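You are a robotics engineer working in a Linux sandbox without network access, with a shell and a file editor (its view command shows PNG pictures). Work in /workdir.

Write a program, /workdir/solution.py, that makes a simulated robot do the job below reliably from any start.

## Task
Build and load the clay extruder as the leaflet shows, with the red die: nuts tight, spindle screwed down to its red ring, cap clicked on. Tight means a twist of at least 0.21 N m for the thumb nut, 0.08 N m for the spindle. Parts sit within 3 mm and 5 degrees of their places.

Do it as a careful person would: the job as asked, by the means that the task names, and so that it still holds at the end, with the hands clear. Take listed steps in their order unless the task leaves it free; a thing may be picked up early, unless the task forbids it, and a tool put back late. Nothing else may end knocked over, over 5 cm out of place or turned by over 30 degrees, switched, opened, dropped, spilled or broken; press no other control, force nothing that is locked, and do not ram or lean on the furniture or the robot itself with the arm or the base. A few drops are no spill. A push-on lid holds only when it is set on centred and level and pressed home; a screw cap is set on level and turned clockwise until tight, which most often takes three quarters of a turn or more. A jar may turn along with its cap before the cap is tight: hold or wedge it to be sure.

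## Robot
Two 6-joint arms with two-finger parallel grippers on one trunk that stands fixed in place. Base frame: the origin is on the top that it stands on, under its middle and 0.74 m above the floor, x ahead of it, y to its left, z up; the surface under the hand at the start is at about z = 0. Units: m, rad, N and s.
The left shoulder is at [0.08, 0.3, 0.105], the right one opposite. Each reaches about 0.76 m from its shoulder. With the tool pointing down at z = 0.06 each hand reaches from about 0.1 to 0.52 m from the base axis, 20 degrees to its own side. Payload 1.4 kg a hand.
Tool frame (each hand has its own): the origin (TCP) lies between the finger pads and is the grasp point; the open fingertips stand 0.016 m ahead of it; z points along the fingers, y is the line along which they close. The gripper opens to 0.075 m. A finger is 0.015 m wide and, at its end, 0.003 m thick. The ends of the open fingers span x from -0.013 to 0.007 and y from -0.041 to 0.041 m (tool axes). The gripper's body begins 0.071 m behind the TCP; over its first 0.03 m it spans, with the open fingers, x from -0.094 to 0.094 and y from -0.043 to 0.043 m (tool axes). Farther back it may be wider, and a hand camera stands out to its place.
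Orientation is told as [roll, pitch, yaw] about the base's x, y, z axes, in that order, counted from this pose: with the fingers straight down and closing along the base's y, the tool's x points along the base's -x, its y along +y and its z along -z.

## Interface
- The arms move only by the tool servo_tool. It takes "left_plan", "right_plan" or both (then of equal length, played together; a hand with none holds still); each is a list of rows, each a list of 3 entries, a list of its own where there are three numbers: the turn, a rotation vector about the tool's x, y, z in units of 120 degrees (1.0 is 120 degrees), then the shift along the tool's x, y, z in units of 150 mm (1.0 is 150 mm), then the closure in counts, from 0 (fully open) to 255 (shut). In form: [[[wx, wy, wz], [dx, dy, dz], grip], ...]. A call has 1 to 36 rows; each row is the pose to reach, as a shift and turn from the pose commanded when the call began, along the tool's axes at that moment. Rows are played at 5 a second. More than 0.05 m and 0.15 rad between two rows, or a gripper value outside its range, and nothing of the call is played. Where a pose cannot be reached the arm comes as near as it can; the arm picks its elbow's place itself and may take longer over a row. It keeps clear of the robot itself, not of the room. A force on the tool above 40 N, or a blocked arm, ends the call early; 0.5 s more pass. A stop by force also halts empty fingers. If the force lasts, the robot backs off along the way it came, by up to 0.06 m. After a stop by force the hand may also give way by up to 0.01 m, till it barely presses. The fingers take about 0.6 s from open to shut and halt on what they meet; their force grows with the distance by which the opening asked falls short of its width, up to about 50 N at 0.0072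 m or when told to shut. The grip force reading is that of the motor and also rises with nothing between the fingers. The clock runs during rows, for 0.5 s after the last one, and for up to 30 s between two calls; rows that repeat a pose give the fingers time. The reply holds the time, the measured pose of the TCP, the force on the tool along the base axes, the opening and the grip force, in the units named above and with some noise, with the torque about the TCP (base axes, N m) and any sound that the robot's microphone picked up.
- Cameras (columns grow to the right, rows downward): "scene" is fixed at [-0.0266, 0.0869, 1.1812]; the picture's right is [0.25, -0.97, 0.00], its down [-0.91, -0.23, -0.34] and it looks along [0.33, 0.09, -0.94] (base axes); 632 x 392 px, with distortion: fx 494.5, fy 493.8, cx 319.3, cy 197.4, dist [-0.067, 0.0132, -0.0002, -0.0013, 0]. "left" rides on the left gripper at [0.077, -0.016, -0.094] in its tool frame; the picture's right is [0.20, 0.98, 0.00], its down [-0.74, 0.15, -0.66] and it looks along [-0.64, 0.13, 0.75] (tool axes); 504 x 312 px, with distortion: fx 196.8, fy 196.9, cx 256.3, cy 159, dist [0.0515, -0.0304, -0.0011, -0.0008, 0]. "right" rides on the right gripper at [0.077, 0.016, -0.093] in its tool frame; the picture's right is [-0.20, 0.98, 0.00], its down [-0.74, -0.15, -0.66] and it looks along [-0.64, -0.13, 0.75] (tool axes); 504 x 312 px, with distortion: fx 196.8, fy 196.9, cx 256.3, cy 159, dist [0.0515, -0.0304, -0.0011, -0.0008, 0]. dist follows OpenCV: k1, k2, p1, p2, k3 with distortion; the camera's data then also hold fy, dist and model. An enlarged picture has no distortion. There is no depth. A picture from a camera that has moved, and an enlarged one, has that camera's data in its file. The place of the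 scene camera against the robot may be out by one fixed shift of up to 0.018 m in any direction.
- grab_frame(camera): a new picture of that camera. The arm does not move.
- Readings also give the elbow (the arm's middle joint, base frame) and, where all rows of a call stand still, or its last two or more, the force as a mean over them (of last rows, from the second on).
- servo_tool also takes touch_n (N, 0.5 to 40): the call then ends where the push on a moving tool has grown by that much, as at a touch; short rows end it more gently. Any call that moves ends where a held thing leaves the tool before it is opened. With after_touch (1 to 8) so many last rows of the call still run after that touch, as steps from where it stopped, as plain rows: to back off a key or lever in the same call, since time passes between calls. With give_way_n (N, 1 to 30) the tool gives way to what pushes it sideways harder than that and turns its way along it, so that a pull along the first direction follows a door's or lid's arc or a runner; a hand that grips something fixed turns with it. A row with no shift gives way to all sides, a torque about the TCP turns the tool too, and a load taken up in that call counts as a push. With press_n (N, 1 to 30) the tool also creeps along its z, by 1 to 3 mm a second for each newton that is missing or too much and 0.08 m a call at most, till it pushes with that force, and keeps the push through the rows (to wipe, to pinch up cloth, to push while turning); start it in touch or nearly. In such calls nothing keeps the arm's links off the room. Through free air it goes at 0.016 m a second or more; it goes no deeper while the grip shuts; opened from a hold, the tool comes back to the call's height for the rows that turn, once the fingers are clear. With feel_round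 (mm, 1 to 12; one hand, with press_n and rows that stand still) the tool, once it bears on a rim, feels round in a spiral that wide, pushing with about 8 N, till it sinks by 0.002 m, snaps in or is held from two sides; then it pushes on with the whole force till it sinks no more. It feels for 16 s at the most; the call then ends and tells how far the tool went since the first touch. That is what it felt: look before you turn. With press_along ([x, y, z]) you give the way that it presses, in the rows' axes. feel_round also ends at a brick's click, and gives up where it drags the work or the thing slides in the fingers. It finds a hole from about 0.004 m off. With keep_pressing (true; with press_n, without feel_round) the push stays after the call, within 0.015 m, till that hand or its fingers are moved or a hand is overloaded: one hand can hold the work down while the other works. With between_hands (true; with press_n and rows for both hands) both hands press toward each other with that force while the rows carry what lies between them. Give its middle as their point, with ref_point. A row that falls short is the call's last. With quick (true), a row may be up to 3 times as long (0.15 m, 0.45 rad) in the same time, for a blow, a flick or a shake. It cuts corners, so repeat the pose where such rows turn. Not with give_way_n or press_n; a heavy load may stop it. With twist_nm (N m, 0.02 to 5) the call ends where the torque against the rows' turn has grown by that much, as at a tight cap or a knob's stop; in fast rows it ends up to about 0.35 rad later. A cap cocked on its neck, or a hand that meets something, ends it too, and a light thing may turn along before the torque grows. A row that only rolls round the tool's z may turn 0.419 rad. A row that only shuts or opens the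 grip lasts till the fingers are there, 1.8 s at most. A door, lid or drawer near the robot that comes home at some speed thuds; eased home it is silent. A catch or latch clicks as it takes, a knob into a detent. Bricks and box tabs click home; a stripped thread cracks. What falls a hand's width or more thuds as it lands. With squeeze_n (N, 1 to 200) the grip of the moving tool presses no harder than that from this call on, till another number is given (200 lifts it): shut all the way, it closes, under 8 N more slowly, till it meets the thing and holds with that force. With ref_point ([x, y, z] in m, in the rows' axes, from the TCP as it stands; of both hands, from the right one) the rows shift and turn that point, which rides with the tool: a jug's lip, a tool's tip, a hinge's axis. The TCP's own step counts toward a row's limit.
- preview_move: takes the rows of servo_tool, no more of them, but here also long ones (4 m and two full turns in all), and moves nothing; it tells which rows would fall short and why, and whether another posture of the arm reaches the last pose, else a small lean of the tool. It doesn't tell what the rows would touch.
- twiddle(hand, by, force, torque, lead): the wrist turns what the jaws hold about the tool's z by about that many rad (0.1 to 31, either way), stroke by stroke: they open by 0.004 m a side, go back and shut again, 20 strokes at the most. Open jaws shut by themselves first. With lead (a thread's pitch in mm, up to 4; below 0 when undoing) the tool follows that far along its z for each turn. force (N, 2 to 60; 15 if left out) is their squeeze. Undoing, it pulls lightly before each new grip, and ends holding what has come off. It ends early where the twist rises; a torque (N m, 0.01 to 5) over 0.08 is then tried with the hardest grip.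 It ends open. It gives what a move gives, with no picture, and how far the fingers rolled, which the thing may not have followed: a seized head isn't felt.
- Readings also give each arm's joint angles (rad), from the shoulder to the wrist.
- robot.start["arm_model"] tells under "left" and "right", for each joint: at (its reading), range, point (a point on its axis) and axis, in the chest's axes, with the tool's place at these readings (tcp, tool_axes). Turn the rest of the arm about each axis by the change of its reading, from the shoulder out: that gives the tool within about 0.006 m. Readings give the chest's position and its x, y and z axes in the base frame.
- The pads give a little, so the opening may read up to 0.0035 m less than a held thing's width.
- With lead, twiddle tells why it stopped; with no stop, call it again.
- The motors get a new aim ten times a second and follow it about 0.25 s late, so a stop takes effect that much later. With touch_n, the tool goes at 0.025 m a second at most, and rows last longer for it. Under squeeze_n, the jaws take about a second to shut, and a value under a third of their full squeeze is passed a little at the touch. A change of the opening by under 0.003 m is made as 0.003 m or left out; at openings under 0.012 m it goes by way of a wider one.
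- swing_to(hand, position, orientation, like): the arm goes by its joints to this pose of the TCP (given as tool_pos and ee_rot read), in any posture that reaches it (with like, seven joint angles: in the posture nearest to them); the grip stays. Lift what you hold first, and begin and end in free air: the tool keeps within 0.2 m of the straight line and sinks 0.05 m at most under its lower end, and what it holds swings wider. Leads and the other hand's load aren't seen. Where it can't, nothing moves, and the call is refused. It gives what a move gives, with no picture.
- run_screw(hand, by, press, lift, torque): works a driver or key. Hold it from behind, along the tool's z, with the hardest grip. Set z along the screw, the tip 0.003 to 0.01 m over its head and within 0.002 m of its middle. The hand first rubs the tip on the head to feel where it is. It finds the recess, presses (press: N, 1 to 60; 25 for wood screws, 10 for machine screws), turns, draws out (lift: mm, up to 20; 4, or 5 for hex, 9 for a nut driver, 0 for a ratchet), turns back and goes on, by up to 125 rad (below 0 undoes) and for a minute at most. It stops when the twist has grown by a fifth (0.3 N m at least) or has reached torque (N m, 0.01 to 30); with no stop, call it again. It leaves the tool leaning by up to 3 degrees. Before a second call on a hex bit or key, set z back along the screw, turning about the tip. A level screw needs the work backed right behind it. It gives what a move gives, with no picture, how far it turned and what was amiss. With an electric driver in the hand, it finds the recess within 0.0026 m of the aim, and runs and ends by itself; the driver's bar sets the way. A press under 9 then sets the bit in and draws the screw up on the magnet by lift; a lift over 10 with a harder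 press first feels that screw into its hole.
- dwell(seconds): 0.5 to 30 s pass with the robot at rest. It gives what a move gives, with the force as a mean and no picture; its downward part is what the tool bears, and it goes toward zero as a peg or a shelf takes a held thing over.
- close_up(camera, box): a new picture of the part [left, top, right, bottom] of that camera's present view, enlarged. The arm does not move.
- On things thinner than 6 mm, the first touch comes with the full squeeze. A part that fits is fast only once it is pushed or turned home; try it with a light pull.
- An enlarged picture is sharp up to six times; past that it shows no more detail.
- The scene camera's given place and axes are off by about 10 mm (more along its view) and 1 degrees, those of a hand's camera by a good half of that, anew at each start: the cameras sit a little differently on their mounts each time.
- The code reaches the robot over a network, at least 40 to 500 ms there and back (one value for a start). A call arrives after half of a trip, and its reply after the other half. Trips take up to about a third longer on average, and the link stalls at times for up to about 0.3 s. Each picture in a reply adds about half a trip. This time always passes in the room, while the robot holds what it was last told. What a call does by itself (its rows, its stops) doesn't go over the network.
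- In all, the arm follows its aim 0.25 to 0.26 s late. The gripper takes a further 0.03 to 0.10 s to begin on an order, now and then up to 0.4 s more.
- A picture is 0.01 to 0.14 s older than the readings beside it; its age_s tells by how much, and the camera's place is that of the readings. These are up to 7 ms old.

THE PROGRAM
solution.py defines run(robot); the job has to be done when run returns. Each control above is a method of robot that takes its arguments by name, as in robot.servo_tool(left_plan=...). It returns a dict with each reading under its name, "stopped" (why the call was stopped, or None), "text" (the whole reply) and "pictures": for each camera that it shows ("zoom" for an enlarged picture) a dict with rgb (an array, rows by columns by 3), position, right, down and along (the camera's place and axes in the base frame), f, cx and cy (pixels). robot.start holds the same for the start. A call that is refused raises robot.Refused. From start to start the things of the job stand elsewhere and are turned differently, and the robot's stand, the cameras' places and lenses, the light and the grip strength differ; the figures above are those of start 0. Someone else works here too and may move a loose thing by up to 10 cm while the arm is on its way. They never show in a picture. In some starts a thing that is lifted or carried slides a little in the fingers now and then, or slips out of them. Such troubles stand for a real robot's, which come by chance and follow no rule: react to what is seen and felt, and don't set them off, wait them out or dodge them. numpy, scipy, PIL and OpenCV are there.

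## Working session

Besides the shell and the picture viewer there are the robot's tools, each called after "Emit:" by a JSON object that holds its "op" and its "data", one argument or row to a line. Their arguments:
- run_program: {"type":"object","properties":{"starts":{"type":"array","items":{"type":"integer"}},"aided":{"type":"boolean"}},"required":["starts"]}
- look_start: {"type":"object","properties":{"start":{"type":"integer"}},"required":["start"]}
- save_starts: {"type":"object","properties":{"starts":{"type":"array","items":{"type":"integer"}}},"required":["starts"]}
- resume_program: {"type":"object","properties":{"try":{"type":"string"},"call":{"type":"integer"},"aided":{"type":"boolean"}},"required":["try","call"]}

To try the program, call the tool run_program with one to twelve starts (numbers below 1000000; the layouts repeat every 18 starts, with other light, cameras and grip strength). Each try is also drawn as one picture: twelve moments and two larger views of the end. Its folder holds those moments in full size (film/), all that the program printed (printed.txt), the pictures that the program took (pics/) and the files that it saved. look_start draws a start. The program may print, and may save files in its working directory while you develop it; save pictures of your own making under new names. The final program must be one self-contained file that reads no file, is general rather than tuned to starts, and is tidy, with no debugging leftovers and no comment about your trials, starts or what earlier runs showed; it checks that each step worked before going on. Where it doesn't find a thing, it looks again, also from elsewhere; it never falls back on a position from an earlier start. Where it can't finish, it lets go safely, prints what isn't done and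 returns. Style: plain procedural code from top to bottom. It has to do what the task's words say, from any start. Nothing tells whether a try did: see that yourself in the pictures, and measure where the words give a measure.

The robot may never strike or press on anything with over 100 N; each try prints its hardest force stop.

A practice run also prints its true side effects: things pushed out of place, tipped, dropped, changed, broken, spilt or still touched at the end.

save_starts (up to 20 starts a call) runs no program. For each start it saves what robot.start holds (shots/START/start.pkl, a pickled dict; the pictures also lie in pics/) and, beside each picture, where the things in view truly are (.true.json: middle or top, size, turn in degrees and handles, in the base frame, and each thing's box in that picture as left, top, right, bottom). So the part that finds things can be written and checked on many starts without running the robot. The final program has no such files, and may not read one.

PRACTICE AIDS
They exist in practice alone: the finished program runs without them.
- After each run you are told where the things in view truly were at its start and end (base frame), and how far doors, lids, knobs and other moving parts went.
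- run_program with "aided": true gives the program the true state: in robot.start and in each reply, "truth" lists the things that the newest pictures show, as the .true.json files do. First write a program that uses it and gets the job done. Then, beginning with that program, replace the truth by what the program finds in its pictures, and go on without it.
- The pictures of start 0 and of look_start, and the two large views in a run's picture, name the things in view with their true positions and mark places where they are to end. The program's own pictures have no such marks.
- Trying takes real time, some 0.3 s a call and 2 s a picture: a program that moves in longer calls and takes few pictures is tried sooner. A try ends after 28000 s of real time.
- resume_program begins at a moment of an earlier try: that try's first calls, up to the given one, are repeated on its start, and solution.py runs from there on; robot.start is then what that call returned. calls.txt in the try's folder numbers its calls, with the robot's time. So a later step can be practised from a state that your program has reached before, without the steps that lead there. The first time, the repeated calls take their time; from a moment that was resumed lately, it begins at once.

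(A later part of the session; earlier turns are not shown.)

Emit:
{"op": "run_program", "data": {
  "starts": [78,79,80,81,82,83,84,85,86,87,88,89]
}}

```text
start 78: the program ran to its end; ended at 2262 s after 1017 calls; force stops 0; side effects: none; picture: runs/073_start78/film.png
truly, at the start (base frame, m): strap die middle [0.099, 0.466, 0.008], turned 156.0 degrees; extruder barrel middle [0.491, 0.329, 0.043], turned 177.0 degrees; clay slug middle [0.394, 0.632, 0.015], turned -59.0 degrees; clay slug middle [0.488, 0.572, 0.015], turned 80.0 degrees; piston middle [0.433, 0.501, 0.018], turned -159.0 degrees; crosshead middle [0.104, 0.117, 0.007], turned 132.0 degrees; wing handle middle [0.217, 0.324, 0.009], turned 25.0 degrees; thumb nut middle [0.468, 0.189, 0.008], turned -18.0 degrees; thumb nut middle [0.282, 0.038, 0.008], turned -96.0 degrees; spindle middle [0.502, 0.058, 0.013], turned -73.0 degrees; lock cap middle [0.173, 0.217, 0.009], turned 27.0 degrees; coil die middle [0.265, 0.61, 0.008], turned -70.0 degrees; long ware board middle [0.48, -0.2, 0.006], turned -88.0 degrees; star die middle [0.255, 0.43, 0.008], turned -70.0 degrees; bagged clay middle [0.45, 0.85, 0.043], turned -94.0 degrees; spindle block middle [0.425, 0.1, 0.017], turned -90.0 degrees
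truly, at the end (base frame, m): strap die middle [0.36, 0.3, 0.06], turned 88.0 degrees; extruder barrel middle [0.359, 0.301, 0.105], turned 176.0 degrees; clay slug middle [0.359, 0.3, 0.113], turned -102.0 degrees; clay slug middle [0.36, 0.3, 0.083], turned 49.0 degrees; piston middle [0.359, 0.301, 0.146], turned 171.0 degrees; crosshead middle [0.36, 0.299, 0.174], turned 90.0 degrees; wing handle middle [0.36, 0.299, 0.248], turned 90.0 degrees; thumb nut middle [0.36, 0.244, 0.189], turned -17.0 degrees; thumb nut middle [0.36, 0.356, 0.189], turned -23.0 degrees; spindle middle [0.36, 0.299, 0.215], turned -121.0 degrees; lock cap middle [0.36, 0.299, 0.266], turned 117.0 degrees; star die middle [0.255, 0.43, 0.008], turned -70.0 degrees; coil die middle [0.265, 0.61, 0.008], turned -70.0 degrees
Setback: the fingers have missed the handle.
Setback: the fingers have missed the handle.
Setback: the fingers have missed the handle.
The extruder is built and loaded.

start 79: the program ran to its end; ended at 2107 s after 884 calls; force stops 0; side effects: none; picture: runs/073_start79/film.png
truly, at the start (base frame, m): strap die middle [0.232, 0.298, 0.008], turned -24.0 degrees; extruder barrel middle [0.149, 0.429, 0.043], turned 46.0 degrees; clay slug middle [0.473, 0.282, 0.015], turned -59.0 degrees; clay slug middle [0.362, 0.603, 0.015], turned -4.0 degrees; piston middle [0.463, 0.561, 0.018], turned 74.0 degrees; crosshead middle [0.158, 0.078, 0.007], turned -6.0 degrees; wing handle middle [0.207, 0.179, 0.009], turned -36.0 degrees; thumb nut middle [0.464, 0.361, 0.008], turned 102.0 degrees; thumb nut middle [0.311, 0.169, 0.008], turned 78.0 degrees; spindle middle [0.524, 0.174, 0.013], turned 5.0 degrees; lock cap middle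 [0.274, 0.073, 0.009], turned 115.0 degrees; long ware board middle [0.48, -0.2, 0.006], turned -88.0 degrees; star die middle [0.255, 0.43, 0.008], turned -70.0 degrees; spindle block middle [0.425, 0.1, 0.017], turned -90.0 degrees; leaflet middle [0.636, 0.525, 0.133], turned -89.0 degrees; coil die middle [0.265, 0.61, 0.008], turned -70.0 degrees
truly, at the end (base frame, m): extruder barrel middle [0.359, 0.3, 0.105], turned -44.0 degrees; clay slug middle [0.358, 0.302, 0.083], turned -90.0 degrees; clay slug middle [0.36, 0.302, 0.113], turned -33.0 degrees; piston middle [0.359, 0.301, 0.146], turned 46.0 degrees; crosshead middle [0.359, 0.3, 0.174], turned 90.0 degrees; wing handle middle [0.36, 0.299, 0.248], turned 90.0 degrees; thumb nut middle [0.36, 0.244, 0.189], turned 177.0 degrees; thumb nut middle [0.36, 0.356, 0.189], turned 140.0 degrees; spindle middle [0.359, 0.3, 0.215], turned -157.0 degrees; lock cap middle [0.359, 0.3, 0.266], turned 161.0 degrees; star die middle [0.255, 0.43, 0.008], turned -70.0 degrees; coil die middle [0.265, 0.61, 0.008], turned -70.0 degrees
The extruder is built and loaded.

start 80: the program ran to its end; ended at 2455 s after 940 calls; force stops 0; side effects: none; picture: runs/073_start80/film.png
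truly, at the start (base frame, m): strap die middle [0.366, 0.607, 0.008], turned -117.0 degrees; extruder barrel middle [0.493, 0.566, 0.043], turned -167.0 degrees; clay slug middle [0.293, 0.481, 0.015], turned 83.0 degrees; clay slug middle [0.437, 0.286, 0.015], turned 17.0 degrees; piston middle [0.438, 0.392, 0.018], turned -81.0 degrees; crosshead middle [0.506, 0.175, 0.007], turned 50.0 degrees; wing handle middle [0.204, 0.23, 0.009], turned 149.0 degrees; thumb nut middle [0.508, 0.281, 0.008], turned -8.0 degrees; thumb nut middle [0.277, -0.058, 0.008], turned -113.0 degrees; spindle middle [0.408, 0.131, 0.012], turned -73.0 degrees; lock cap middle [0.213, 0.149, 0.009], turned -32.0 degrees; coil die middle [0.265, 0.56, 0.008], turned -70.0 degrees; long ware board middle [0.48, -0.25, 0.006], turned -88.0 degrees; star die middle [0.255, 0.38, 0.008], turned -70.0 degrees; bagged clay middle [0.45, 0.8, 0.043], turned -94.0 degrees; spindle block middle [0.425, 0.05, 0.017], turned -90.0 degrees
truly, at the end (base frame, m): strap die middle [0.36, 0.25, 0.06], turned 88.0 degrees; extruder barrel middle [0.36, 0.25, 0.105], turned 165.0 degrees; clay slug middle [0.358, 0.25, 0.113], turned 28.0 degrees; clay slug middle [0.361, 0.251, 0.083], turned -60.0 degrees; piston middle [0.36, 0.25, 0.146], turned -110.0 degrees; crosshead middle [0.36, 0.249, 0.174], turned -90.0 degrees; wing handle middle [0.361, 0.249, 0.248], turned 89.0 degrees; thumb nut middle [0.36, 0.194, 0.189], turned -56.0 degrees; thumb nut middle [0.36, 0.306, 0.189], turned -44.0 degrees; spindle middle [0.36, 0.249, 0.215], turned -137.0 degrees; lock cap middle [0.36, 0.249, 0.266], turned 44.0 degrees; coil die middle [0.265, 0.56, 0.008], turned -70.0 degrees; star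 die middle [0.255, 0.38, 0.008], turned -70.0 degrees
Setback: the arm was stopped on its way (stopped in row 10 (left hand): the held thing left the tool; the commanded pose is now the measured one).
The extruder is built and loaded.

start 81: the program ran to its end; ended at 2241 s after 870 calls; force stops 0; side effects: none; picture: runs/073_start81/film.png
truly, at the start (base frame, m): strap die middle [0.128, -0.181, 0.008], turned -101.0 degrees; extruder barrel middle [0.46, -0.029, 0.043], turned -121.0 degrees; clay slug middle [0.387, -0.328, 0.015], turned -174.0 degrees; clay slug middle [0.483, -0.123, 0.015], turned 48.0 degrees; piston middle [0.492, 0.104, 0.018], turned 69.0 degrees; crosshead middle [0.243, -0.415, 0.007], turned -177.0 degrees; wing handle middle [0.25, -0.334, 0.009], turned -173.0 degrees; thumb nut middle [0.306, -0.519, 0.008], turned 103.0 degrees; thumb nut middle [0.194, -0.527, 0.008], turned -15.0 degrees; spindle middle [0.535, -0.468, 0.012], turned 82.0 degrees; lock cap middle [0.462, -0.245, 0.009], turned 155.0 degrees; bagged clay middle [0.45, 0.35, 0.043], turned -94.0 degrees; coil die middle [0.265, 0.11, 0.008], turned -70.0 degrees; spindle block middle [0.425, -0.4, 0.017], turned -90.0 degrees; leaflet middle [0.649, 0.008, 0.133], turned -88.0 degrees; long ware board middle [0.48, -0.7, 0.006], turned -88.0 degrees
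truly, at the end (base frame, m): extruder barrel middle [0.359, -0.2, 0.105], turned -169.0 degrees; piston middle [0.36, -0.2, 0.146], turned 37.0 degrees; crosshead middle [0.36, -0.199, 0.174], turned -90.0 degrees; wing handle middle [0.361, -0.2, 0.248], turned 90.0 degrees; thumb nut middle [0.36, -0.144, 0.189], turned -144.0 degrees; thumb nut middle [0.36, -0.256, 0.189], turned 78.0 degrees; spindle middle [0.36, -0.199, 0.215], turned -127.0 degrees; lock cap middle [0.36, -0.199, 0.266], turned 94.0 degrees; spindle block middle [0.425, -0.4, 0.017], turned -90.0 degrees
The extruder is built and loaded.

start 82: the program ran to its end; ended at 2353 s after 896 calls; force stops 0; side effects: none; picture: runs/073_start82/film.png
truly, at the start (base frame, m): strap die middle [0.427, 0.037, 0.008], turned -159.0 degrees; extruder barrel middle [0.166, -0.13, 0.043], turned 178.0 degrees; clay slug middle [0.508, -0.246, 0.015], turned 98.0 degrees; clay slug middle [0.489, -0.065, 0.015], turned -128.0 degrees; piston middle [0.351, 0.129, 0.018], turned 11.0 degrees; wing handle middle [0.197, -0.241, 0.009], turned 7.0 degrees; thumb nut middle [0.349, -0.545, 0.008], turned -34.0 degrees; thumb nut middle [0.328, -0.388, 0.008], turned -54.0 degrees; spindle middle [0.234, -0.353, 0.012], turned -60.0 degrees; lock cap middle [0.278, -0.522, 0.009], turned 124.0 degrees; bagged clay middle [0.45, 0.35, 0.043], turned -94.0 degrees; spindle block middle [0.425, -0.4, 0.017], turned -90.0 degrees; coil die middle [0.265, 0.11, 0.008], turned -70.0 degrees; star die middle [0.255, -0.07, 0.008], turned -70.0 degrees; leaflet middle [0.652, 0.021, 0.133], turned -93.0 degrees; long ware board middle [0.48, -0.7, 0.006], turned -88.0 degrees
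truly, at the end (base frame, m): strap die middle [0.359, -0.2, 0.06], turned -88.0 degrees; extruder barrel middle [0.359, -0.199, 0.105], turned 150.0 degrees; piston middle [0.359, -0.199, 0.146], turned -35.0 degrees; crosshead middle [0.361, -0.201, 0.174], turned -90.0 degrees; wing handle middle [0.362, -0.2, 0.248], turned 90.0 degrees; thumb nut middle [0.36, -0.256, 0.189], turned 35.0 degrees; thumb nut middle [0.36, -0.144, 0.189], turned 4.0 degrees; spindle middle [0.361, -0.201, 0.215], turned -111.0 degrees; lock cap middle [0.361, -0.201, 0.266], turned -178.0 degrees; spindle block middle [0.425, -0.4, 0.017], turned -90.0 degrees
The extruder is built and loaded.

start 83: the program ran to its end; ended at 2069 s after 894 calls; force stops 0; side effects: none; picture: runs/073_start83/film.png
truly, at the start (base frame, m): strap die middle [0.397, 0.634, 0.008], turned 106.0 degrees; extruder barrel middle [0.451, 0.451, 0.043], turned 35.0 degrees; clay slug middle [0.358, 0.188, 0.015], turned -84.0 degrees; clay slug middle [0.144, 0.447, 0.015], turned -115.0 degrees; piston middle [0.446, 0.344, 0.018], turned 48.0 degrees; crosshead middle [0.525, 0.215, 0.007], turned -164.0 degrees; wing handle middle [0.268, 0.262, 0.009], turned -116.0 degrees; thumb nut middle [0.338, 0.125, 0.008], turned -62.0 degrees; thumb nut middle [0.239, 0.126, 0.008], turned -156.0 degrees; spindle middle [0.09, 0.077, 0.012], turned 126.0 degrees; lock cap middle [0.415, 0.169, 0.009], turned -12.0 degrees; long ware board middle [0.48, -0.2, 0.006], turned -88.0 degrees; spindle block middle [0.425, 0.1, 0.017], turned -90.0 degrees; star die middle [0.255, 0.43, 0.008], turned -70.0 degrees; leaflet middle [0.634, 0.529, 0.133], turned -97.0 degrees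; coil die middle [0.265, 0.61, 0.008], turned -70.0 degrees
truly, at the end (base frame, m): strap die middle [0.36, 0.3, 0.06], turned 88.0 degrees; extruder barrel middle [0.36, 0.3, 0.105], turned 20.0 degrees; clay slug middle [0.359, 0.298, 0.113], turned -142.0 degrees; piston middle [0.359, 0.3, 0.146], turned 93.0 degrees; crosshead middle [0.36, 0.301, 0.174], turned -90.0 degrees; wing handle middle [0.361, 0.301, 0.248], turned 90.0 degrees; thumb nut middle [0.36, 0.244, 0.189], turned -1.0 degrees; thumb nut middle [0.36, 0.356, 0.189], turned -87.0 degrees; spindle middle [0.36, 0.301, 0.215], turned -111.0 degrees; lock cap middle [0.36, 0.301, 0.266], turned -12.0 degrees; star die middle [0.255, 0.43, 0.008], turned -70.0 degrees; coil die middle [0.265, 0.61, 0.008], turned -70.0 degrees
The extruder is built and loaded.

start 84: the program ran to its end; ended at 2805 s after 1642 calls; force stops 0; side effects: none; picture: runs/073_start84/film.png
truly, at the start (base frame, m): strap die middle [0.483, -0.017, 0.008], turned 48.0 degrees; extruder barrel middle [0.484, -0.222, 0.043], turned 3.0 degrees; clay slug middle [0.147, -0.166, 0.015], turned -173.0 degrees; clay slug middle [0.378, 0.034, 0.015], turned -164.0 degrees; piston middle [0.458, 0.12, 0.018], turned 149.0 degrees; crosshead middle [0.319, -0.527, 0.007], turned 155.0 degrees; wing handle middle [0.175, 0.039, 0.009], turned 176.0 degrees; thumb nut middle [0.316, -0.358, 0.008], turned 152.0 degrees; thumb nut middle [0.171, -0.427, 0.008], turned 63.0 degrees; spindle middle [0.201, -0.301, 0.012], turned -112.0 degrees; lock cap middle [0.222, -0.43, 0.009], turned 137.0 degrees; bagged clay middle [0.45, 0.35, 0.043], turned -94.0 degrees; spindle block middle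 [0.425, -0.4, 0.017], turned -90.0 degrees; long ware board middle [0.48, -0.7, 0.006], turned -88.0 degrees; leaflet middle [0.656, -0.023, 0.133], turned -92.0 degrees; star die middle [0.255, -0.07, 0.008], turned -70.0 degrees
truly, at the end (base frame, m): strap die middle [0.36, -0.2, 0.06], turned -94.0 degrees; extruder barrel middle [0.36, -0.201, 0.105], turned -25.0 degrees; clay slug middle [0.362, -0.201, 0.083], turned 161.0 degrees; piston middle [0.361, -0.201, 0.146], turned 118.0 degrees; crosshead middle [0.36, -0.2, 0.174], turned -90.0 degrees; wing handle middle [0.175, 0.039, 0.009], turned 176.0 degrees; thumb nut middle [0.36, -0.144, 0.189], turned -153.0 degrees; thumb nut middle [0.36, -0.256, 0.189], turned -165.0 degrees; spindle middle [0.201, -0.301, 0.012], turned -112.0 degrees; lock cap middle [0.222, -0.43, 0.009], turned 137.0 degrees; spindle block middle [0.425, -0.4, 0.017], turned -90.0 degrees
Setback: the arm was stopped on its way (stopped in row 7 (right hand): the held thing left the tool; the commanded pose is now the measured one).
Setback: the nut is not on its thread.
Setback: the fingers have missed the nut.
Setback: the fingers have missed the nut.
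Setback: the fingers have missed the nut.
Setback: the nut could not be taken.
Setback: the nut could not be taken.
Setback: the nut could not be taken.
Setback: the nut could not be taken.
Not done: the second nut, the spindle, the handle, the turn of the handle, the cap.

start 85: the program ran to its end; ended at 1987 s after 842 calls; force stops 0; side effects: none; picture: runs/073_start85/film.png
truly, at the start (base frame, m): strap die middle [0.241, 0.348, 0.008], turned -4.0 degrees; extruder barrel middle [0.394, 0.666, 0.043], turned -133.0 degrees; clay slug middle [0.38, 0.538, 0.015], turned 82.0 degrees; clay slug middle [0.48, 0.632, 0.015], turned 43.0 degrees; piston middle [0.456, 0.398, 0.018], turned 176.0 degrees; crosshead middle [0.255, 0.127, 0.007], turned -85.0 degrees; wing handle middle [0.118, 0.48, 0.009], turned -70.0 degrees; thumb nut middle [0.178, 0.063, 0.008], turned -169.0 degrees; thumb nut middle [0.333, 0.139, 0.008], turned 141.0 degrees; spindle middle [0.188, 0.282, 0.013], turned 177.0 degrees; lock cap middle [0.168, 0.175, 0.009], turned 130.0 degrees; coil die middle [0.265, 0.61, 0.008], turned -70.0 degrees; long ware board middle [0.48, -0.2, 0.006], turned -88.0 degrees; star die middle [0.255, 0.43, 0.008], turned -70.0 degrees; bagged clay middle [0.45, 0.85, 0.043], turned -94.0 degrees; spindle block middle [0.425, 0.1, 0.017], turned -90.0 degrees
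truly, at the end (base frame, m): strap die middle [0.36, 0.3, 0.06], turned -90.0 degrees; extruder barrel middle [0.359, 0.3, 0.105], turned -178.0 degrees; clay slug middle [0.36, 0.3, 0.083], turned 52.0 degrees; clay slug middle [0.358, 0.3, 0.113], turned 7.0 degrees; piston middle [0.359, 0.3, 0.146], turned -169.0 degrees; crosshead middle [0.36, 0.3, 0.174], turned -90.0 degrees; wing handle middle [0.361, 0.3, 0.248], turned 90.0 degrees; thumb nut middle [0.36, 0.244, 0.189], turned -111.0 degrees; thumb nut middle [0.36, 0.356, 0.189], turned -156.0 degrees; spindle middle [0.36, 0.3, 0.215], turned -129.0 degrees; lock cap middle [0.36, 0.3, 0.266], turned 129.0 degrees; star die middle [0.255, 0.43, 0.008], turned -70.0 degrees; coil die middle [0.265, 0.61, 0.008], turned -70.0 degrees
The extruder is built and loaded.

start 86: the program ran to its end; ended at 2095 s after 868 calls; force stops 0; side effects: none; picture: runs/073_start86/film.png
truly, at the start (base frame, m): strap die middle [0.107, 0.486, 0.008], turned 138.0 degrees; extruder barrel middle [0.448, 0.677, 0.043], turned 93.0 degrees; clay slug middle [0.442, 0.433, 0.015], turned 99.0 degrees; clay slug middle [0.167, 0.4, 0.015], turned 68.0 degrees; piston middle [0.38, 0.533, 0.018], turned -66.0 degrees; crosshead middle [0.52, 0.183, 0.007], turned 68.0 degrees; wing handle middle [0.199, 0.187, 0.009], turned -178.0 degrees; thumb nut middle [0.389, -0.023, 0.008], turned -86.0 degrees; thumb nut middle [0.348, 0.145, 0.008], turned 101.0 degrees; spindle middle [0.308, 0.067, 0.012], turned -148.0 degrees; lock cap middle [0.202, 0.089, 0.009], turned -104.0 degrees; coil die middle [0.265, 0.61, 0.008], turned -70.0 degrees; long ware board middle [0.48, -0.2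, 0.006], turned -88.0 degrees; star die middle [0.255, 0.43, 0.008], turned -70.0 degrees; bagged clay middle [0.45, 0.85, 0.043], turned -94.0 degrees; spindle block middle [0.425, 0.1, 0.017], turned -90.0 degrees
truly, at the end (base frame, m): strap die middle [0.359, 0.3, 0.06], turned 88.0 degrees; extruder barrel middle [0.359, 0.3, 0.105], turned 48.0 degrees; clay slug middle [0.36, 0.3, 0.083], turned 95.0 degrees; clay slug middle [0.359, 0.3, 0.113], turned -1.0 degrees; piston middle [0.359, 0.3, 0.146], turned -96.0 degrees; crosshead middle [0.36, 0.299, 0.174], turned 90.0 degrees; wing handle middle [0.36, 0.3, 0.248], turned 90.0 degrees; thumb nut middle [0.36, 0.356, 0.189], turned -1.0 degrees; thumb nut middle [0.36, 0.244, 0.189], turned 142.0 degrees; spindle middle [0.36, 0.299, 0.215], turned -111.0 degrees; lock cap middle [0.36, 0.299, 0.266], turned -28.0 degrees; star die middle [0.255, 0.43, 0.008], turned -70.0 degrees; coil die middle [0.265, 0.61, 0.008], turned -70.0 degrees
The extruder is built and loaded.

start 87: the program ran to its end; ended at 2015 s after 854 calls; force stops 0; side effects: none; picture: runs/073_start87/film.png
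truly, at the start (base frame, m): strap die middle [0.363, -0.001, 0.008], turned -88.0 degrees; extruder barrel middle [0.376, 0.085, 0.043], turned 176.0 degrees; clay slug middle [0.148, -0.104, 0.015], turned 0.0 degrees; clay slug middle [0.13, 0.008, 0.015], turned 66.0 degrees; piston middle [0.48, -0.135, 0.018], turned -110.0 degrees; crosshead middle [0.52, -0.318, 0.007], turned 167.0 degrees; wing handle middle [0.216, -0.223, 0.009], turned 107.0 degrees; thumb nut middle [0.268, 0.005, 0.008], turned -78.0 degrees; thumb nut middle [0.513, -0.231, 0.008], turned -116.0 degrees; spindle middle [0.28, -0.458, 0.013], turned 111.0 degrees; lock cap middle [0.205, -0.407, 0.009], turned -134.0 degrees; bagged clay middle [0.45, 0.35, 0.043], turned -94.0 degrees; coil die middle [0.265, 0.11, 0.008], turned -70.0 degrees; spindle block middle [0.425, -0.4, 0.017], turned -90.0 degrees; leaflet middle [0.652, 0.024, 0.133], turned -93.0 degrees; long ware board middle [0.48, -0.7, 0.006], turned -88.0 degrees
truly, at the end (base frame, m): extruder barrel middle [0.359, -0.2, 0.105], turned 114.0 degrees; piston middle [0.359, -0.2, 0.146], turned -79.0 degrees; crosshead middle [0.36, -0.199, 0.174], turned -89.0 degrees; wing handle middle [0.36, -0.199, 0.248], turned -90.0 degrees; thumb nut middle [0.36, -0.256, 0.189], turned -111.0 degrees; thumb nut middle [0.36, -0.144, 0.189], turned -115.0 degrees; spindle middle [0.36, -0.199, 0.215], turned -109.0 degrees; lock cap middle [0.36, -0.199, 0.266], turned -43.0 degrees; spindle block middle [0.425, -0.4, 0.017], turned -90.0 degrees
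The extruder is built and loaded.

start 88: the program ran to its end; ended at 2276 s after 957 calls; force stops 0; side effects: none; picture: runs/073_start88/film.png
truly, at the start (base frame, m): strap die middle [0.353, -0.037, 0.008], turned 9.0 degrees; extruder barrel middle [0.461, -0.154, 0.043], turned 165.0 degrees; clay slug middle [0.332, -0.458, 0.015], turned -102.0 degrees; clay slug middle [0.408, 0.035, 0.015], turned 102.0 degrees; piston middle [0.133, -0.186, 0.018], turned 85.0 degrees; crosshead middle [0.292, -0.571, 0.007], turned 22.0 degrees; wing handle middle [0.209, -0.339, 0.009], turned -149.0 degrees; thumb nut middle [0.597, -0.413, 0.008], turned -58.0 degrees; thumb nut middle [0.495, -0.413, 0.008], turned 63.0 degrees; spindle middle [0.176, -0.473, 0.012], turned -167.0 degrees; lock cap middle [0.476, -0.29, 0.009], turned 135.0 degrees; bagged clay middle [0.45, 0.25, 0.043], turned -94.0 degrees; spindle block middle [0.425, -0.5, 0.017], turned -90.0 degrees; coil die middle [0.265, 0.01, 0.008], turned -70.0 degrees; star die middle [0.255, -0.17, 0.008], turned -70.0 degrees; long ware board middle [0.48, -0.8, 0.006], turned -88.0 degrees
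truly, at the end (base frame, m): strap die middle [0.36, -0.3, 0.06], turned 87.0 degrees; extruder barrel middle [0.36, -0.3, 0.105], turned 148.0 degrees; clay slug middle [0.362, -0.298, 0.083], turned 59.0 degrees; piston middle [0.36, -0.3, 0.146], turned 48.0 degrees; crosshead middle [0.359, -0.3, 0.174], turned -90.0 degrees; wing handle middle [0.36, -0.299, 0.248], turned -90.0 degrees; thumb nut middle [0.36, -0.244, 0.189], turned 0.0 degrees; thumb nut middle [0.36, -0.356, 0.189], turned 90.0 degrees; spindle middle [0.359, -0.3, 0.215], turned -110.0 degrees; lock cap middle [0.359, -0.3, 0.266], turned 60.0 degrees; spindle block middle [0.425, -0.5, 0.017], turned -90.0 degrees
Setback: the arm was stopped on its way (stopped in row 28 (right hand): the held thing left the tool; the commanded pose is now the measured one).
Setback: the piston is no longer between the fingers.
Setback: the arm was stopped on its way (stopped in row 11 (right hand): the held thing left the tool; the commanded pose is now the measured one).
The extruder is built and loaded.

start 89: the program ran to its end; ended at 1061 s after 792 calls; force stops 0; side effects: none; picture: runs/073_start89/film.png
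truly, at the start (base frame, m): strap die middle [0.134, 0.418, 0.008], turned -53.0 degrees; extruder barrel middle [0.504, 0.22, 0.043], turned -106.0 degrees; clay slug middle [0.359, 0.462, 0.015], turned -89.0 degrees; clay slug middle [0.434, 0.475, 0.015], turned -86.0 degrees; piston middle [0.445, 0.547, 0.018], turned -118.0 degrees; crosshead middle [0.248, 0.038, 0.007], turned 41.0 degrees; wing handle middle [0.257, 0.213, 0.009], turned 58.0 degrees; thumb nut middle [0.438, 0.01, 0.008], turned -85.0 degrees; thumb nut middle [0.151, 0.226, 0.008], turned -152.0 degrees; spindle middle [0.452, 0.3, 0.014], turned -177.0 degrees; lock cap middle [0.38, 0.001, 0.009], turned 115.0 degrees; coil die middle [0.265, 0.61, 0.008], turned -70.0 degrees; long ware board middle [0.48, -0.2, 0.006], turned -88.0 degrees; star die middle [0.255, 0.43, 0.008], turned -70.0 degrees; bagged clay middle [0.45, 0.85, 0.043], turned -94.0 degrees; spindle block middle [0.425, 0.1, 0.017], turned -90.0 degrees
truly, at the end (base frame, m): strap die middle [0.359, 0.3, 0.06], turned -91.0 degrees; extruder barrel middle [0.359, 0.3, 0.105], turned -107.0 degrees; clay slug middle [0.361, 0.301, 0.083], turned -125.0 degrees; clay slug middle [0.338, 0.762, 0.021], turned 85.0 degrees; piston middle [0.445, 0.548, 0.018], turned -119.0 degrees; crosshead middle [0.248, 0.038, 0.007], turned 41.0 degrees; wing handle middle [0.257, 0.213, 0.009], turned 58.0 degrees; thumb nut middle [0.438, 0.01, 0.008], turned -85.0 degrees; thumb nut middle [0.198, 0.357, 0.008], turned -94.0 degrees; spindle middle [0.452, 0.3, 0.014], turned -177.0 degrees; lock cap middle [0.38, 0.001, 0.009], turned 115.0 degrees; star die middle [0.255, 0.43, 0.008], turned -70.0 degrees; coil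 die middle [0.265, 0.61, 0.008], turned -70.0 degrees
Setback: the arm was stopped on its way (stopped in row 9 (left hand): the held thing left the tool; the commanded pose is now the measured one).
Setback: the slug is not to be found.
Setback: there is no clear way for the arm.
Setback: there is no clear way for the arm.
Setback: there is no clear way for the arm.
Setback: there is no clear way for the arm.
Setback: there is no clear way for the arm.
Setback: there is no clear way for the arm.
Setback: there is no clear way for the arm.
Not done: the second slug, the centring of the slugs, the piston, the crosshead, the first nut, the second nut, the spindle, the handle, the turn of the handle, the cap.
```

```bash
cd /workdir && ls && wc -l src/* && cat runs/073_start84/printed.txt; echo ------; cat runs/073_start89/printed.txt; echo -----; cat runs/073_start78/printed.txt
```

```text
__pycache__
dbg.py
dev
geo.py
lib.py
mot.py
old
parts.py
pics
runs
shots
solution.py
src
start0
tools
vis.py
   63 src/1_geometry.py
  102 src/2_shapes.py
  154 src/3_fit.py
  128 src/4_arm.py
  130 src/5_motion.py
  263 src/6_find.py
  203 src/7_route.py
  115 src/8_calibrate.py
  159 src/9_grasp.py
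  275 src/A_handle.py
   88 src/B_screw.py
  273 src/C_job.py
 1953 total
Setback: the arm was stopped on its way (stopped in row 7 (right hand): the held thing left the tool; the commanded pose is now the measured one).
Setback: the nut is not on its thread.
Setback: the fingers have missed the nut.
Setback: the fingers have missed the nut.
Setback: the fingers have missed the nut.
Setback: the nut could not be taken.
Setback: the nut could not be taken.
Setback: the nut could not be taken.
Setback: the nut could not be taken.
Not done: the second nut, the spindle, the handle, the turn of the handle, the cap.
------
Setback: the arm was stopped on its way (stopped in row 9 (left hand): the held thing left the tool; the commanded pose is now the measured one).
Setback: the slug is not to be found.
Setback: there is no clear way for the arm.
Setback: there is no clear way for the arm.
Setback: there is no clear way for the arm.
Setback: there is no clear way for the arm.
Setback: there is no clear way for the arm.
Setback: there is no clear way for the arm.
Setback: there is no clear way for the arm.
Not done: the second slug, the centring of the slugs, the piston, the crosshead, the first nut, the second nut, the spindle, the handle, the turn of the handle, the cap.
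-----
Setback: the fingers have missed the handle.
Setback: the fingers have missed the handle.
Setback: the fingers have missed the handle.
The extruder is built and loaded.
```

```bash
cd /workdir && cat src/A_handle.py src/B_screw.py
```

```text
# ---------------------------------------------------------------- taking a part from the table

def loose(arm, kind=None):
    return [thing for thing in arm['things'] if not thing.get('seated') and thing['kind'] not in ('stand', 'leaflet')
            and kind in (None, upright(thing['kind']))]


def seated(arm, kind):
    return [thing for thing in arm['things'] if thing.get('seated') and thing['kind'] == kind]


def list_seated(arm, kind, seat):
    arm['things'].append(dict(kind=kind, pose=seat, seated=True))
    return arm['things'][-1]


def is_listed(arm, thing):
    return any(other is thing for other in arm['things'])


def forget(arm, thing):
    arm['things'] = [other for other in arm['things'] if other is not thing]


def doubt_place(arm, thing):
    if is_listed(arm, thing):
        forget(arm, thing)
        arm['doubted'].append(thing)


def point_camera(arm, point, near, far):
    """Points the open hand at a point from this range of distances, with a clear view. Returns whether it could."""
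    way, lean, roll, back = arm['dice'].uniform([-np.pi, 0, -np.pi, near], [np.pi, 1.05, np.pi, far], (6000, 4)).T
    tools = shift(*point) @ spin(2, way) @ spin(1, -lean) @ spin(2, roll) @ DOWNWARD
    tools[:, :3, 3] -= back[:, None] * tools[:, :3, 2]
    tools = tools[leeway(arm, joints_for(arm, tools)) > .08][:500]
    if not len(tools):
        return False
    joints, sights = joints_for(arm, tools), (tools @ mount_of(arm))[:, :3, 3] - point
    lines = point + np.linspace(.15, 1, 12)[:, None, None] * sights
    beside = np.min([distance_to(solids, pose, lines) for solids, pose in in_the_way(arm) + [(MAST, np.eye(4))]], 0)
    slant = np.arccos(sights[:, 2] / norm(sights, axis=1))
    cost = abs(joints[:, 4:]).sum(1) + 5 * norm(sights, axis=1) + 5 * np.maximum(slant - .8, 0)
    cost += 30 * np.maximum(.04 - beside, 0).sum(0)
    room = clearance(arm, joints, tool_balls(arm, .075), in_the_way(arm), floor=.07)
    best = np.argmax(np.minimum(room, .035) - .003 * cost - (room < .012))
    if room[best] >= .012:
        travel(arm, joints[best])
        set_gap(arm, .075)
    return room[best] >= .012


def overlook(arm, point):
    """Looks at a place on the table from well above everything, and checks what lies round it."""
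    if point_camera(arm, np.r_[point[:2], .03], .11, .2):
        for thing in loose(arm):
            if norm((middle_of(thing) - point)[:2]) < .16:
                check(arm, thing, .012)
        scan(arm, arm['hand'])


def check(arm, thing, doubt, give=0.):
    """Measures a loose thing anew, and doubts it if it is plainly not there. Returns whether its place can be relied on."""
    pose, quality = measure(arm, arm['hand'], thing['kind'], thing['pose'], doubt, thing, give)
    if quality > SEEN:
        thing['pose'] = pose
    elif thing.get('faint') and not quality < SEEN / 5:
        return True
    elif quality <= SEEN:
        doubt_place(arm, thing)
    return quality > SEEN


def search(arm, kind, count=1):
    """A loose part of this kind, once so many are listed: found by the scene camera, else by the hand camera."""
    def lacking():
        return len(loose(arm, kind)) < count

    if lacking():
        scan(arm, arm['hand'])
    for swing in (1.9, 0):
        if lacking():
            travel(arm, parked(arm, swing))
            scan(arm, 'scene')
    for reach, angles in ((.36, (0, .6, -.6, 1.2, -1.2)), (.17, (-1, 0, 1)), (.55, (.9, .45, 0, -.45, -.9))):
        for angle in angles:
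            if lacking():
                overlook(arm, apply(arm['foot'] @ spin(2, angle), [reach, 0, 0]) + arm['dice'].uniform(-.04, .04, 3))
    if lacking():
        arm['fallen'].add(kind)
        raise Setback(f'the {kind} is not to be found')
    return loose(arm, kind)[0]


def is_holding(arm):
    """Whether the fingers' gap suits the held part; the handle's knobs and the faces of the spindle's collar are narrower."""
    kind, by_faces = arm['held']['kind'], abs(arm['held']['pose'][1, 2]) > .7
    return -.006 - .008 * (kind == 'handle') < reading(arm, 'finger_gap') - GRIPS[kind][0] / 1000 + .014 * by_faces < .003


def measure_held(arm):
    """Measures how the part sits between the fingers."""
    held, tool = arm['held'], tool_now(arm)
    if not is_holding(arm):
        raise Setback(f'the {held["kind"]} is no longer between the fingers')
    shape, guess = SHAPES[held['kind']], tool @ held['pose']
    view = look(arm, arm['hand'], apply(guess, corners(shape)), .008)
    axes = np.kron(np.eye(2), tool[:3, :3])
    spread = axes @ np.diag(np.square([.003, .001, .003, .015, .04 if held['kind'] in LYING else .08, .015])) @ axes.T
    others, pivot, fits = in_view(arm, arm['hand']), apply(tool, [0, 0, .011]), []
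    for slide, swung in [(0, swung) for swung in (0, -.15, .15, -.3, .3)] + SLIDES * (held['kind'] in LONG):
        start = nudged(guess @ shift(slide), np.r_[0, 0, 0, swung * tool[:3, 1]], pivot)
        found = fit(view, shape, start, spread, others, .006, pivot)
        fits.append(fit(dict(view, lenient=.6), shape, found['pose'], spread, others, pivot=pivot))
        if fits[-1]['score'] > .75:
            break
    found = max(fits, key=lambda found: found['score'] + .08 * (found is fits[0]))
    if found['score'] > .6:
        held['pose'] = inverse(tool) @ found['pose']


def grasp(arm, thing, grip):
    """Goes over a thing, looks again and takes it with the tool at this pose on it. Returns False if it is not where it was."""
    kind, expected = thing['kind'], thing['pose']
    set_gap(arm, open_gap(kind))
    travel(arm, joints_for(arm, expected @ grip @ shift(z=-hover_back(kind))))
    if not check(arm, thing, .008, .003):
        doubt_place(arm, thing)
        return False
    if kind not in TABLE_YAWS:
        thing['pose'] = thing['pose'] @ spin(2, heading(inverse(thing['pose']) @ expected))
    if norm((thing['pose'] - expected)[:3, 3]) > .008 or norm(rotvec(inverse(expected) @ thing['pose'])) > .2:
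        return False
    goal = thing['pose'] @ grip
    glide(arm, goal @ shift(z=-hover_back(kind) + .02))
    settle(arm, goal @ shift(z=-hover_back(kind) + .02), .002)
    glide(arm, goal)
    settle(arm, goal, .001, 5)
    set_gap(arm, 0, squeeze_n=GRIPS[kind][3])
    arm['held'] = dict(kind=kind, pose=inverse(tool_now(arm)) @ thing['pose'])
    if not is_holding(arm):
        arm['barred'] = arm['barred'][-2:] + [joints_now(arm)]
        doubt_place(arm, thing)
        let_go(arm, open_gap(kind), hover_back(kind))
        raise Setback(f'the fingers have missed the {kind}')
    forget(arm, thing)
    glide(arm, shift(z=.025) @ tool_now(arm))
    measure_held(arm)
    return True


def let_go(arm, gap, back):
    """Opens the fingers and draws them back along the tool's axis."""
    arm['held'] = None
    set_gap(arm, gap)
    glide(arm, tool_now(arm) @ shift(z=-back))


def lay_down(arm, goal):
    """Lays the held part on the table, with the tool at this pose."""
    kind = arm['held']['kind']
    goal = shift(z=-apply(goal @ arm['held']['pose'], corners(SHAPES[kind]))[:, 2].min()) @ goal
    travel(arm, joints_for(arm, shift(z=.025) @ goal))
    glide(arm, shift(z=.004) @ goal)
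    glide(arm, shift(z=-.001) @ goal)
    laid, lying = dict(kind=upright(kind), pose=tool_now(arm) @ arm['held']['pose']), LYING.get(upright(kind), np.eye(4))
    yaw = np.arctan2(*laid['pose'][1::-1, 2]) if laid['kind'] in LYING else heading(laid['pose'])
    laid['pose'] = shift(*middle_of(laid)[:2]) @ spin(2, yaw) @ lying
    let_go(arm, open_gap(kind), hover_back(kind))
    arm['things'].insert(0, laid)
    check(arm, laid, .008)


def put_aside(arm):
    """Lays the held part on a free spot of the table."""
    kind, spots = arm['held']['kind'], free_spots(arm, arm['held']['kind'])
    tools = np.vstack([spots @ spin(2, yaw) @ inverse(arm['held']['pose']) for yaw in BOTH_WAYS])
    lay_down(arm, tools[pick_ease(arm, kind, tools, in_the_way(arm)).argmax()])


def take(arm, kind, seat):
    """Takes a part of this kind so that it can go to the seat. Returns the yaw that it is to have there."""
    thing = None
    for _ in range(8):
        last, thing = thing, search(arm, kind)
        if thing is not last:
            overlook(arm, middle_of(thing))
        if not is_listed(arm, thing):
            continue
        choice = thing['kind'] not in TIPPED and choose_grip(arm, thing, seat)
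        if choice:
            lean, yaw, seat_yaw = choice
            if grasp(arm, thing, grip_pose(kind, yaw, lean)):
                arm['held']['pose'] = arm['held']['pose'] @ spin(2, yaw)
                return seat_yaw
        else:
            thing, grip, spot = choose_move(arm, thing, seat)
            if grasp(arm, thing, grip):
                lay_down(arm, spot @ grip)
    raise Setback(f'the {kind} could not be taken')


# ---------------------------------------------------------------- setting a part in its place

# Where a part is tried round its measured place: along the camera's line of sight, where the measure is weakest, and across it.
NUDGES = sorted(((along, across) for along in np.arange(-3, 4) * .0015 for across in np.arange(-2, 3) * .0012),
                key=lambda nudge: np.hypot(nudge[0] / 2.2, nudge[1]))[:19]


def seen_shift(arm, guide, point):
    """By how much the hand camera sees a seated thing away from its listed place, at this point."""
    shape = SHAPES[guide['kind']]
    view = look(arm, arm['hand'], [point], .085 if guide['kind'] in ('stand', 'crosshead') else .045) or look(arm, arm['hand'])
    others = in_view(arm, arm['hand'], guide)
    if arm['held']:
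        others.append((SHAPES[arm['held']['kind']], tool_now(arm) @ arm['held']['pose']))
    found = fit(view, shape, guide['pose'], [.002, .002, .001, .003, .003, .005], others, search=.004, pivot=point)
    return np.clip(found['change'][:3], -.002, .002) if found['score'] > .5 else np.zeros(3)


def bring(arm, seat, guide):
    """Carries the held part over its seat and measures it, and the guide if any. Returns the tool's pose that seats it."""
    kind = arm['held']['kind']
    travel(arm, joints_for(arm, leaned(arm, shift(z=FREE[kind][1]) @ seat @ inverse(arm['held']['pose']))))
    measure_held(arm)
    plumb(arm, seat @ inverse(arm['held']['pose']), FREE[kind][1], FREE[kind][0] + .004)
    measure_held(arm)
    correction = seen_shift(arm, guide, seat[:3, 3]) if guide else np.zeros(3)
    return shift(*correction) @ seat @ inverse(arm['held']['pose'])


def lower(arm, goal):
    """Lowers the held part from where it is free to the goal; where it catches, it is lifted and tried beside."""
    kind, foot = arm['held']['kind'], arm['held']['pose'][:3, 3]
    free, sight = FREE[kind][0], apply(goal, foot) - (goal @ mount_of(arm))[:3, 3]
    heights = np.linspace(free, -.002, int(free / .009) + 2)[1:]

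    def height_now():
        return apply(tool_now(arm), foot)[2] - apply(goal, foot)[2]

    def sinks(x, y, height, extra=0.):
        glide(arm, leaned(arm, shift(x, y, height - extra) @ goal, foot), .004)
        return height_now() < max(height + .003, .001 if kind in THREADS else .002)

    for along, across in NUDGES:
        x, y = spin(2, np.arctan2(sight[1], sight[0]))[:2, :2] @ [along + .0012 * (kind in THREADS), across]
        above = leaned(arm, shift(x, y, free) @ goal, foot)
        glide(arm, above)
        settle(arm, above)
        if kind in THREADS and height_now() < free / 2:
            return  # the thread has caught it
        if all(sinks(x, y, height) or sinks(x, y, height, .002) for height in heights):
            return
    raise Setback(f'the {kind} does not go in')


def leave(arm):
    """Lets go of the held part where it is and lifts the fingers clear of it."""
    kind, arm['held'] = arm['held']['kind'], None
    clear = height_of(kind) - GRIPS[kind][2] / 1000 + .008
    set_gap(arm, reading(arm, 'finger_gap') + .006)
    rise(arm, clear)
    if FREE[kind][1] > clear + .03:
        set_gap(arm, .03)
        rise(arm, FREE[kind][1] - clear)


def inspect(arm, thing, seat):
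    """Measures a listed part that should be at this seat. Returns its pose and the share of its outline that fits."""
    kind, shape, others = thing['kind'], SHAPES[thing['kind']], in_view(arm, arm['hand'], thing)
    view = look(arm, arm['hand'], apply(seat, corners(shape)), .02) or look(arm, arm['hand'])
    spread = [.001, .001, .006, .05, .05, .03 if kind in SYMMETRY else .001]
    fits = [fit(view, shape, shift(z=z) @ seat, spread, others) for z in (0, .006, .012, -.006)]
    fits = [fit(dict(view, lenient=.6), shape, found['pose'], spread, others) for found in fits]
    return max(fits, key=lambda found: found['score'])
# ---------------------------------------------------------------- screwing

# pitch (m), how far the part goes down its thread (m), the twist that ends a stroke (N m), squeeze (N)
THREADS = dict(nut=(.00125, .007, .35, 60), spindle=(.00175, .011, .27, 50))
TIGHT = dict(nut=.5, spindle=.35)  # the twist that the job asks, with room for the joints' friction (N m)


def stroke_yaws(arm, axis, grip):
    """The widest clear run of yaws through which the hand can turn the held part on this axis, clockwise."""
    yaws = np.radians(np.arange(120, -121, -4))
    tools = axis @ spin(2, yaws) @ grip
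    gap, depth = GRIPS[arm['held']['kind']][0] / 1000 + .012, THREADS[arm['held']['kind']][1]
    clear = ease(arm, np.stack([shift(z=z) @ tools for z in (.01, -.001 - depth)], 1), gap, in_the_way(arm)) > 0
    run = max(np.split(np.arange(len(yaws)), np.flatnonzero(~clear)), key=len)
    if len(run) < 12:
        raise Setback('there is no room to turn the hand')
    return yaws[run[clear[run]]]


def start_thread(arm, kind, seat, guide):
    """Takes a part, sets it on its thread above this seat and lists it there."""
    depth = THREADS[kind][1]
    axis = shift(*seat[:3, 3] + [0, 0, depth + .001])
    take(arm, kind, axis)
    yaws = stroke_yaws(arm, axis, inverse(arm['held']['pose']))
    goal = bring(arm, axis @ spin(2, yaws[0]), guide)
    lower(arm, goal)
    axis[2, 3] = (goal @ arm['held']['pose'])[2, 3] - .001
    arm['thread'] = list_seated(arm, kind, axis)
    arm['thread'].update(end=axis[2, 3] - depth, yaws=yaws, grip=inverse(arm['held']['pose']))


def stroke(arm, thread):
    """Turns the held part down its thread. Returns the angle turned and why the stroke ended early, if it did."""
    (pitch, _, twist, _), yaws = THREADS[thread['kind']], thread['yaws']
    poses = np.array([shift(z=pitch * (yaw - yaws[0]) / 2 / np.pi) @ thread['pose'] @ spin(2, yaw) for yaw in yaws])
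    stopped = follow(arm, aims_for(arm, poses @ thread['grip']), push=1, twist_nm=twist)
    turned = yaws[0] - heading(tool_now(arm) @ inverse(thread['grip']))
    thread['pose'][2, 3] = max(thread['pose'][2, 3] - pitch * turned / 2 / np.pi, thread['end'])
    return turned, stopped


def regrip(arm, thread):
    """Opens the fingers, brings the hand to where its strokes begin, from round or above the thread, and grips again."""
    kind, axis, grip, first = thread['kind'], thread['pose'], thread['grip'], thread['yaws'][0]
    start, gap = axis @ spin(2, first) @ grip, GRIPS[kind][0] / 1000 + .012
    if arm['held']:
        arm['held'] = None
        set_gap(arm, gap)
        follow(arm, aims_for(arm, axis @ spin(2, np.linspace(heading(tool_now(arm) @ inverse(grip)), first, 16)) @ grip))
    else:
        set_gap(arm, gap)
        travel(arm, joints_for(arm, leaned(arm, shift(z=hover_back(kind)) @ start)))
        plumb(arm, start, hover_back(kind), 0)
    settle(arm, start, .0015)
    set_gap(arm, 0, squeeze_n=THREADS[kind][3])
    arm['held'] = dict(kind=kind, pose=inverse(grip))
    if not is_holding(arm):
        forget(arm, thread)
        arm['thread'] = None
        raise Setback(f'the {kind} is not on its thread')


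def is_tight(arm, thread):
    """Turns the held part slowly through a stroke and feels whether the twist rises well above what the job asks."""
    for aim in aims_for(arm, thread['pose'] @ spin(2, thread['yaws'][1::2]) @ thread['grip']):
        stopped = play(arm, [aim] * 3)
        if reading(arm, 'torque')[2] > TIGHT[thread['kind']]:
            return True
        if stopped:
            break
    return False


def screw_down(arm, thread):
    """Turns a part past the end of its thread by count, and on until it is felt to be tight."""
    turns, stops = (thread['pose'][2, 3] - thread['end']) / THREADS[thread['kind']][0], 0
    if not arm['held']:
        regrip(arm, thread)
    while turns > -4:
        turned, stopped = stroke(arm, thread)
        turns, stops = turns - max(turned, .2) / 2 / np.pi, stops + 1 if stopped else 0
        regrip(arm, thread)
        if turns < -1 or stops > 3:
            if is_tight(arm, thread):
                return
            regrip(arm, thread)
    raise Setback(f'the {thread["kind"]} does not get tight')
```

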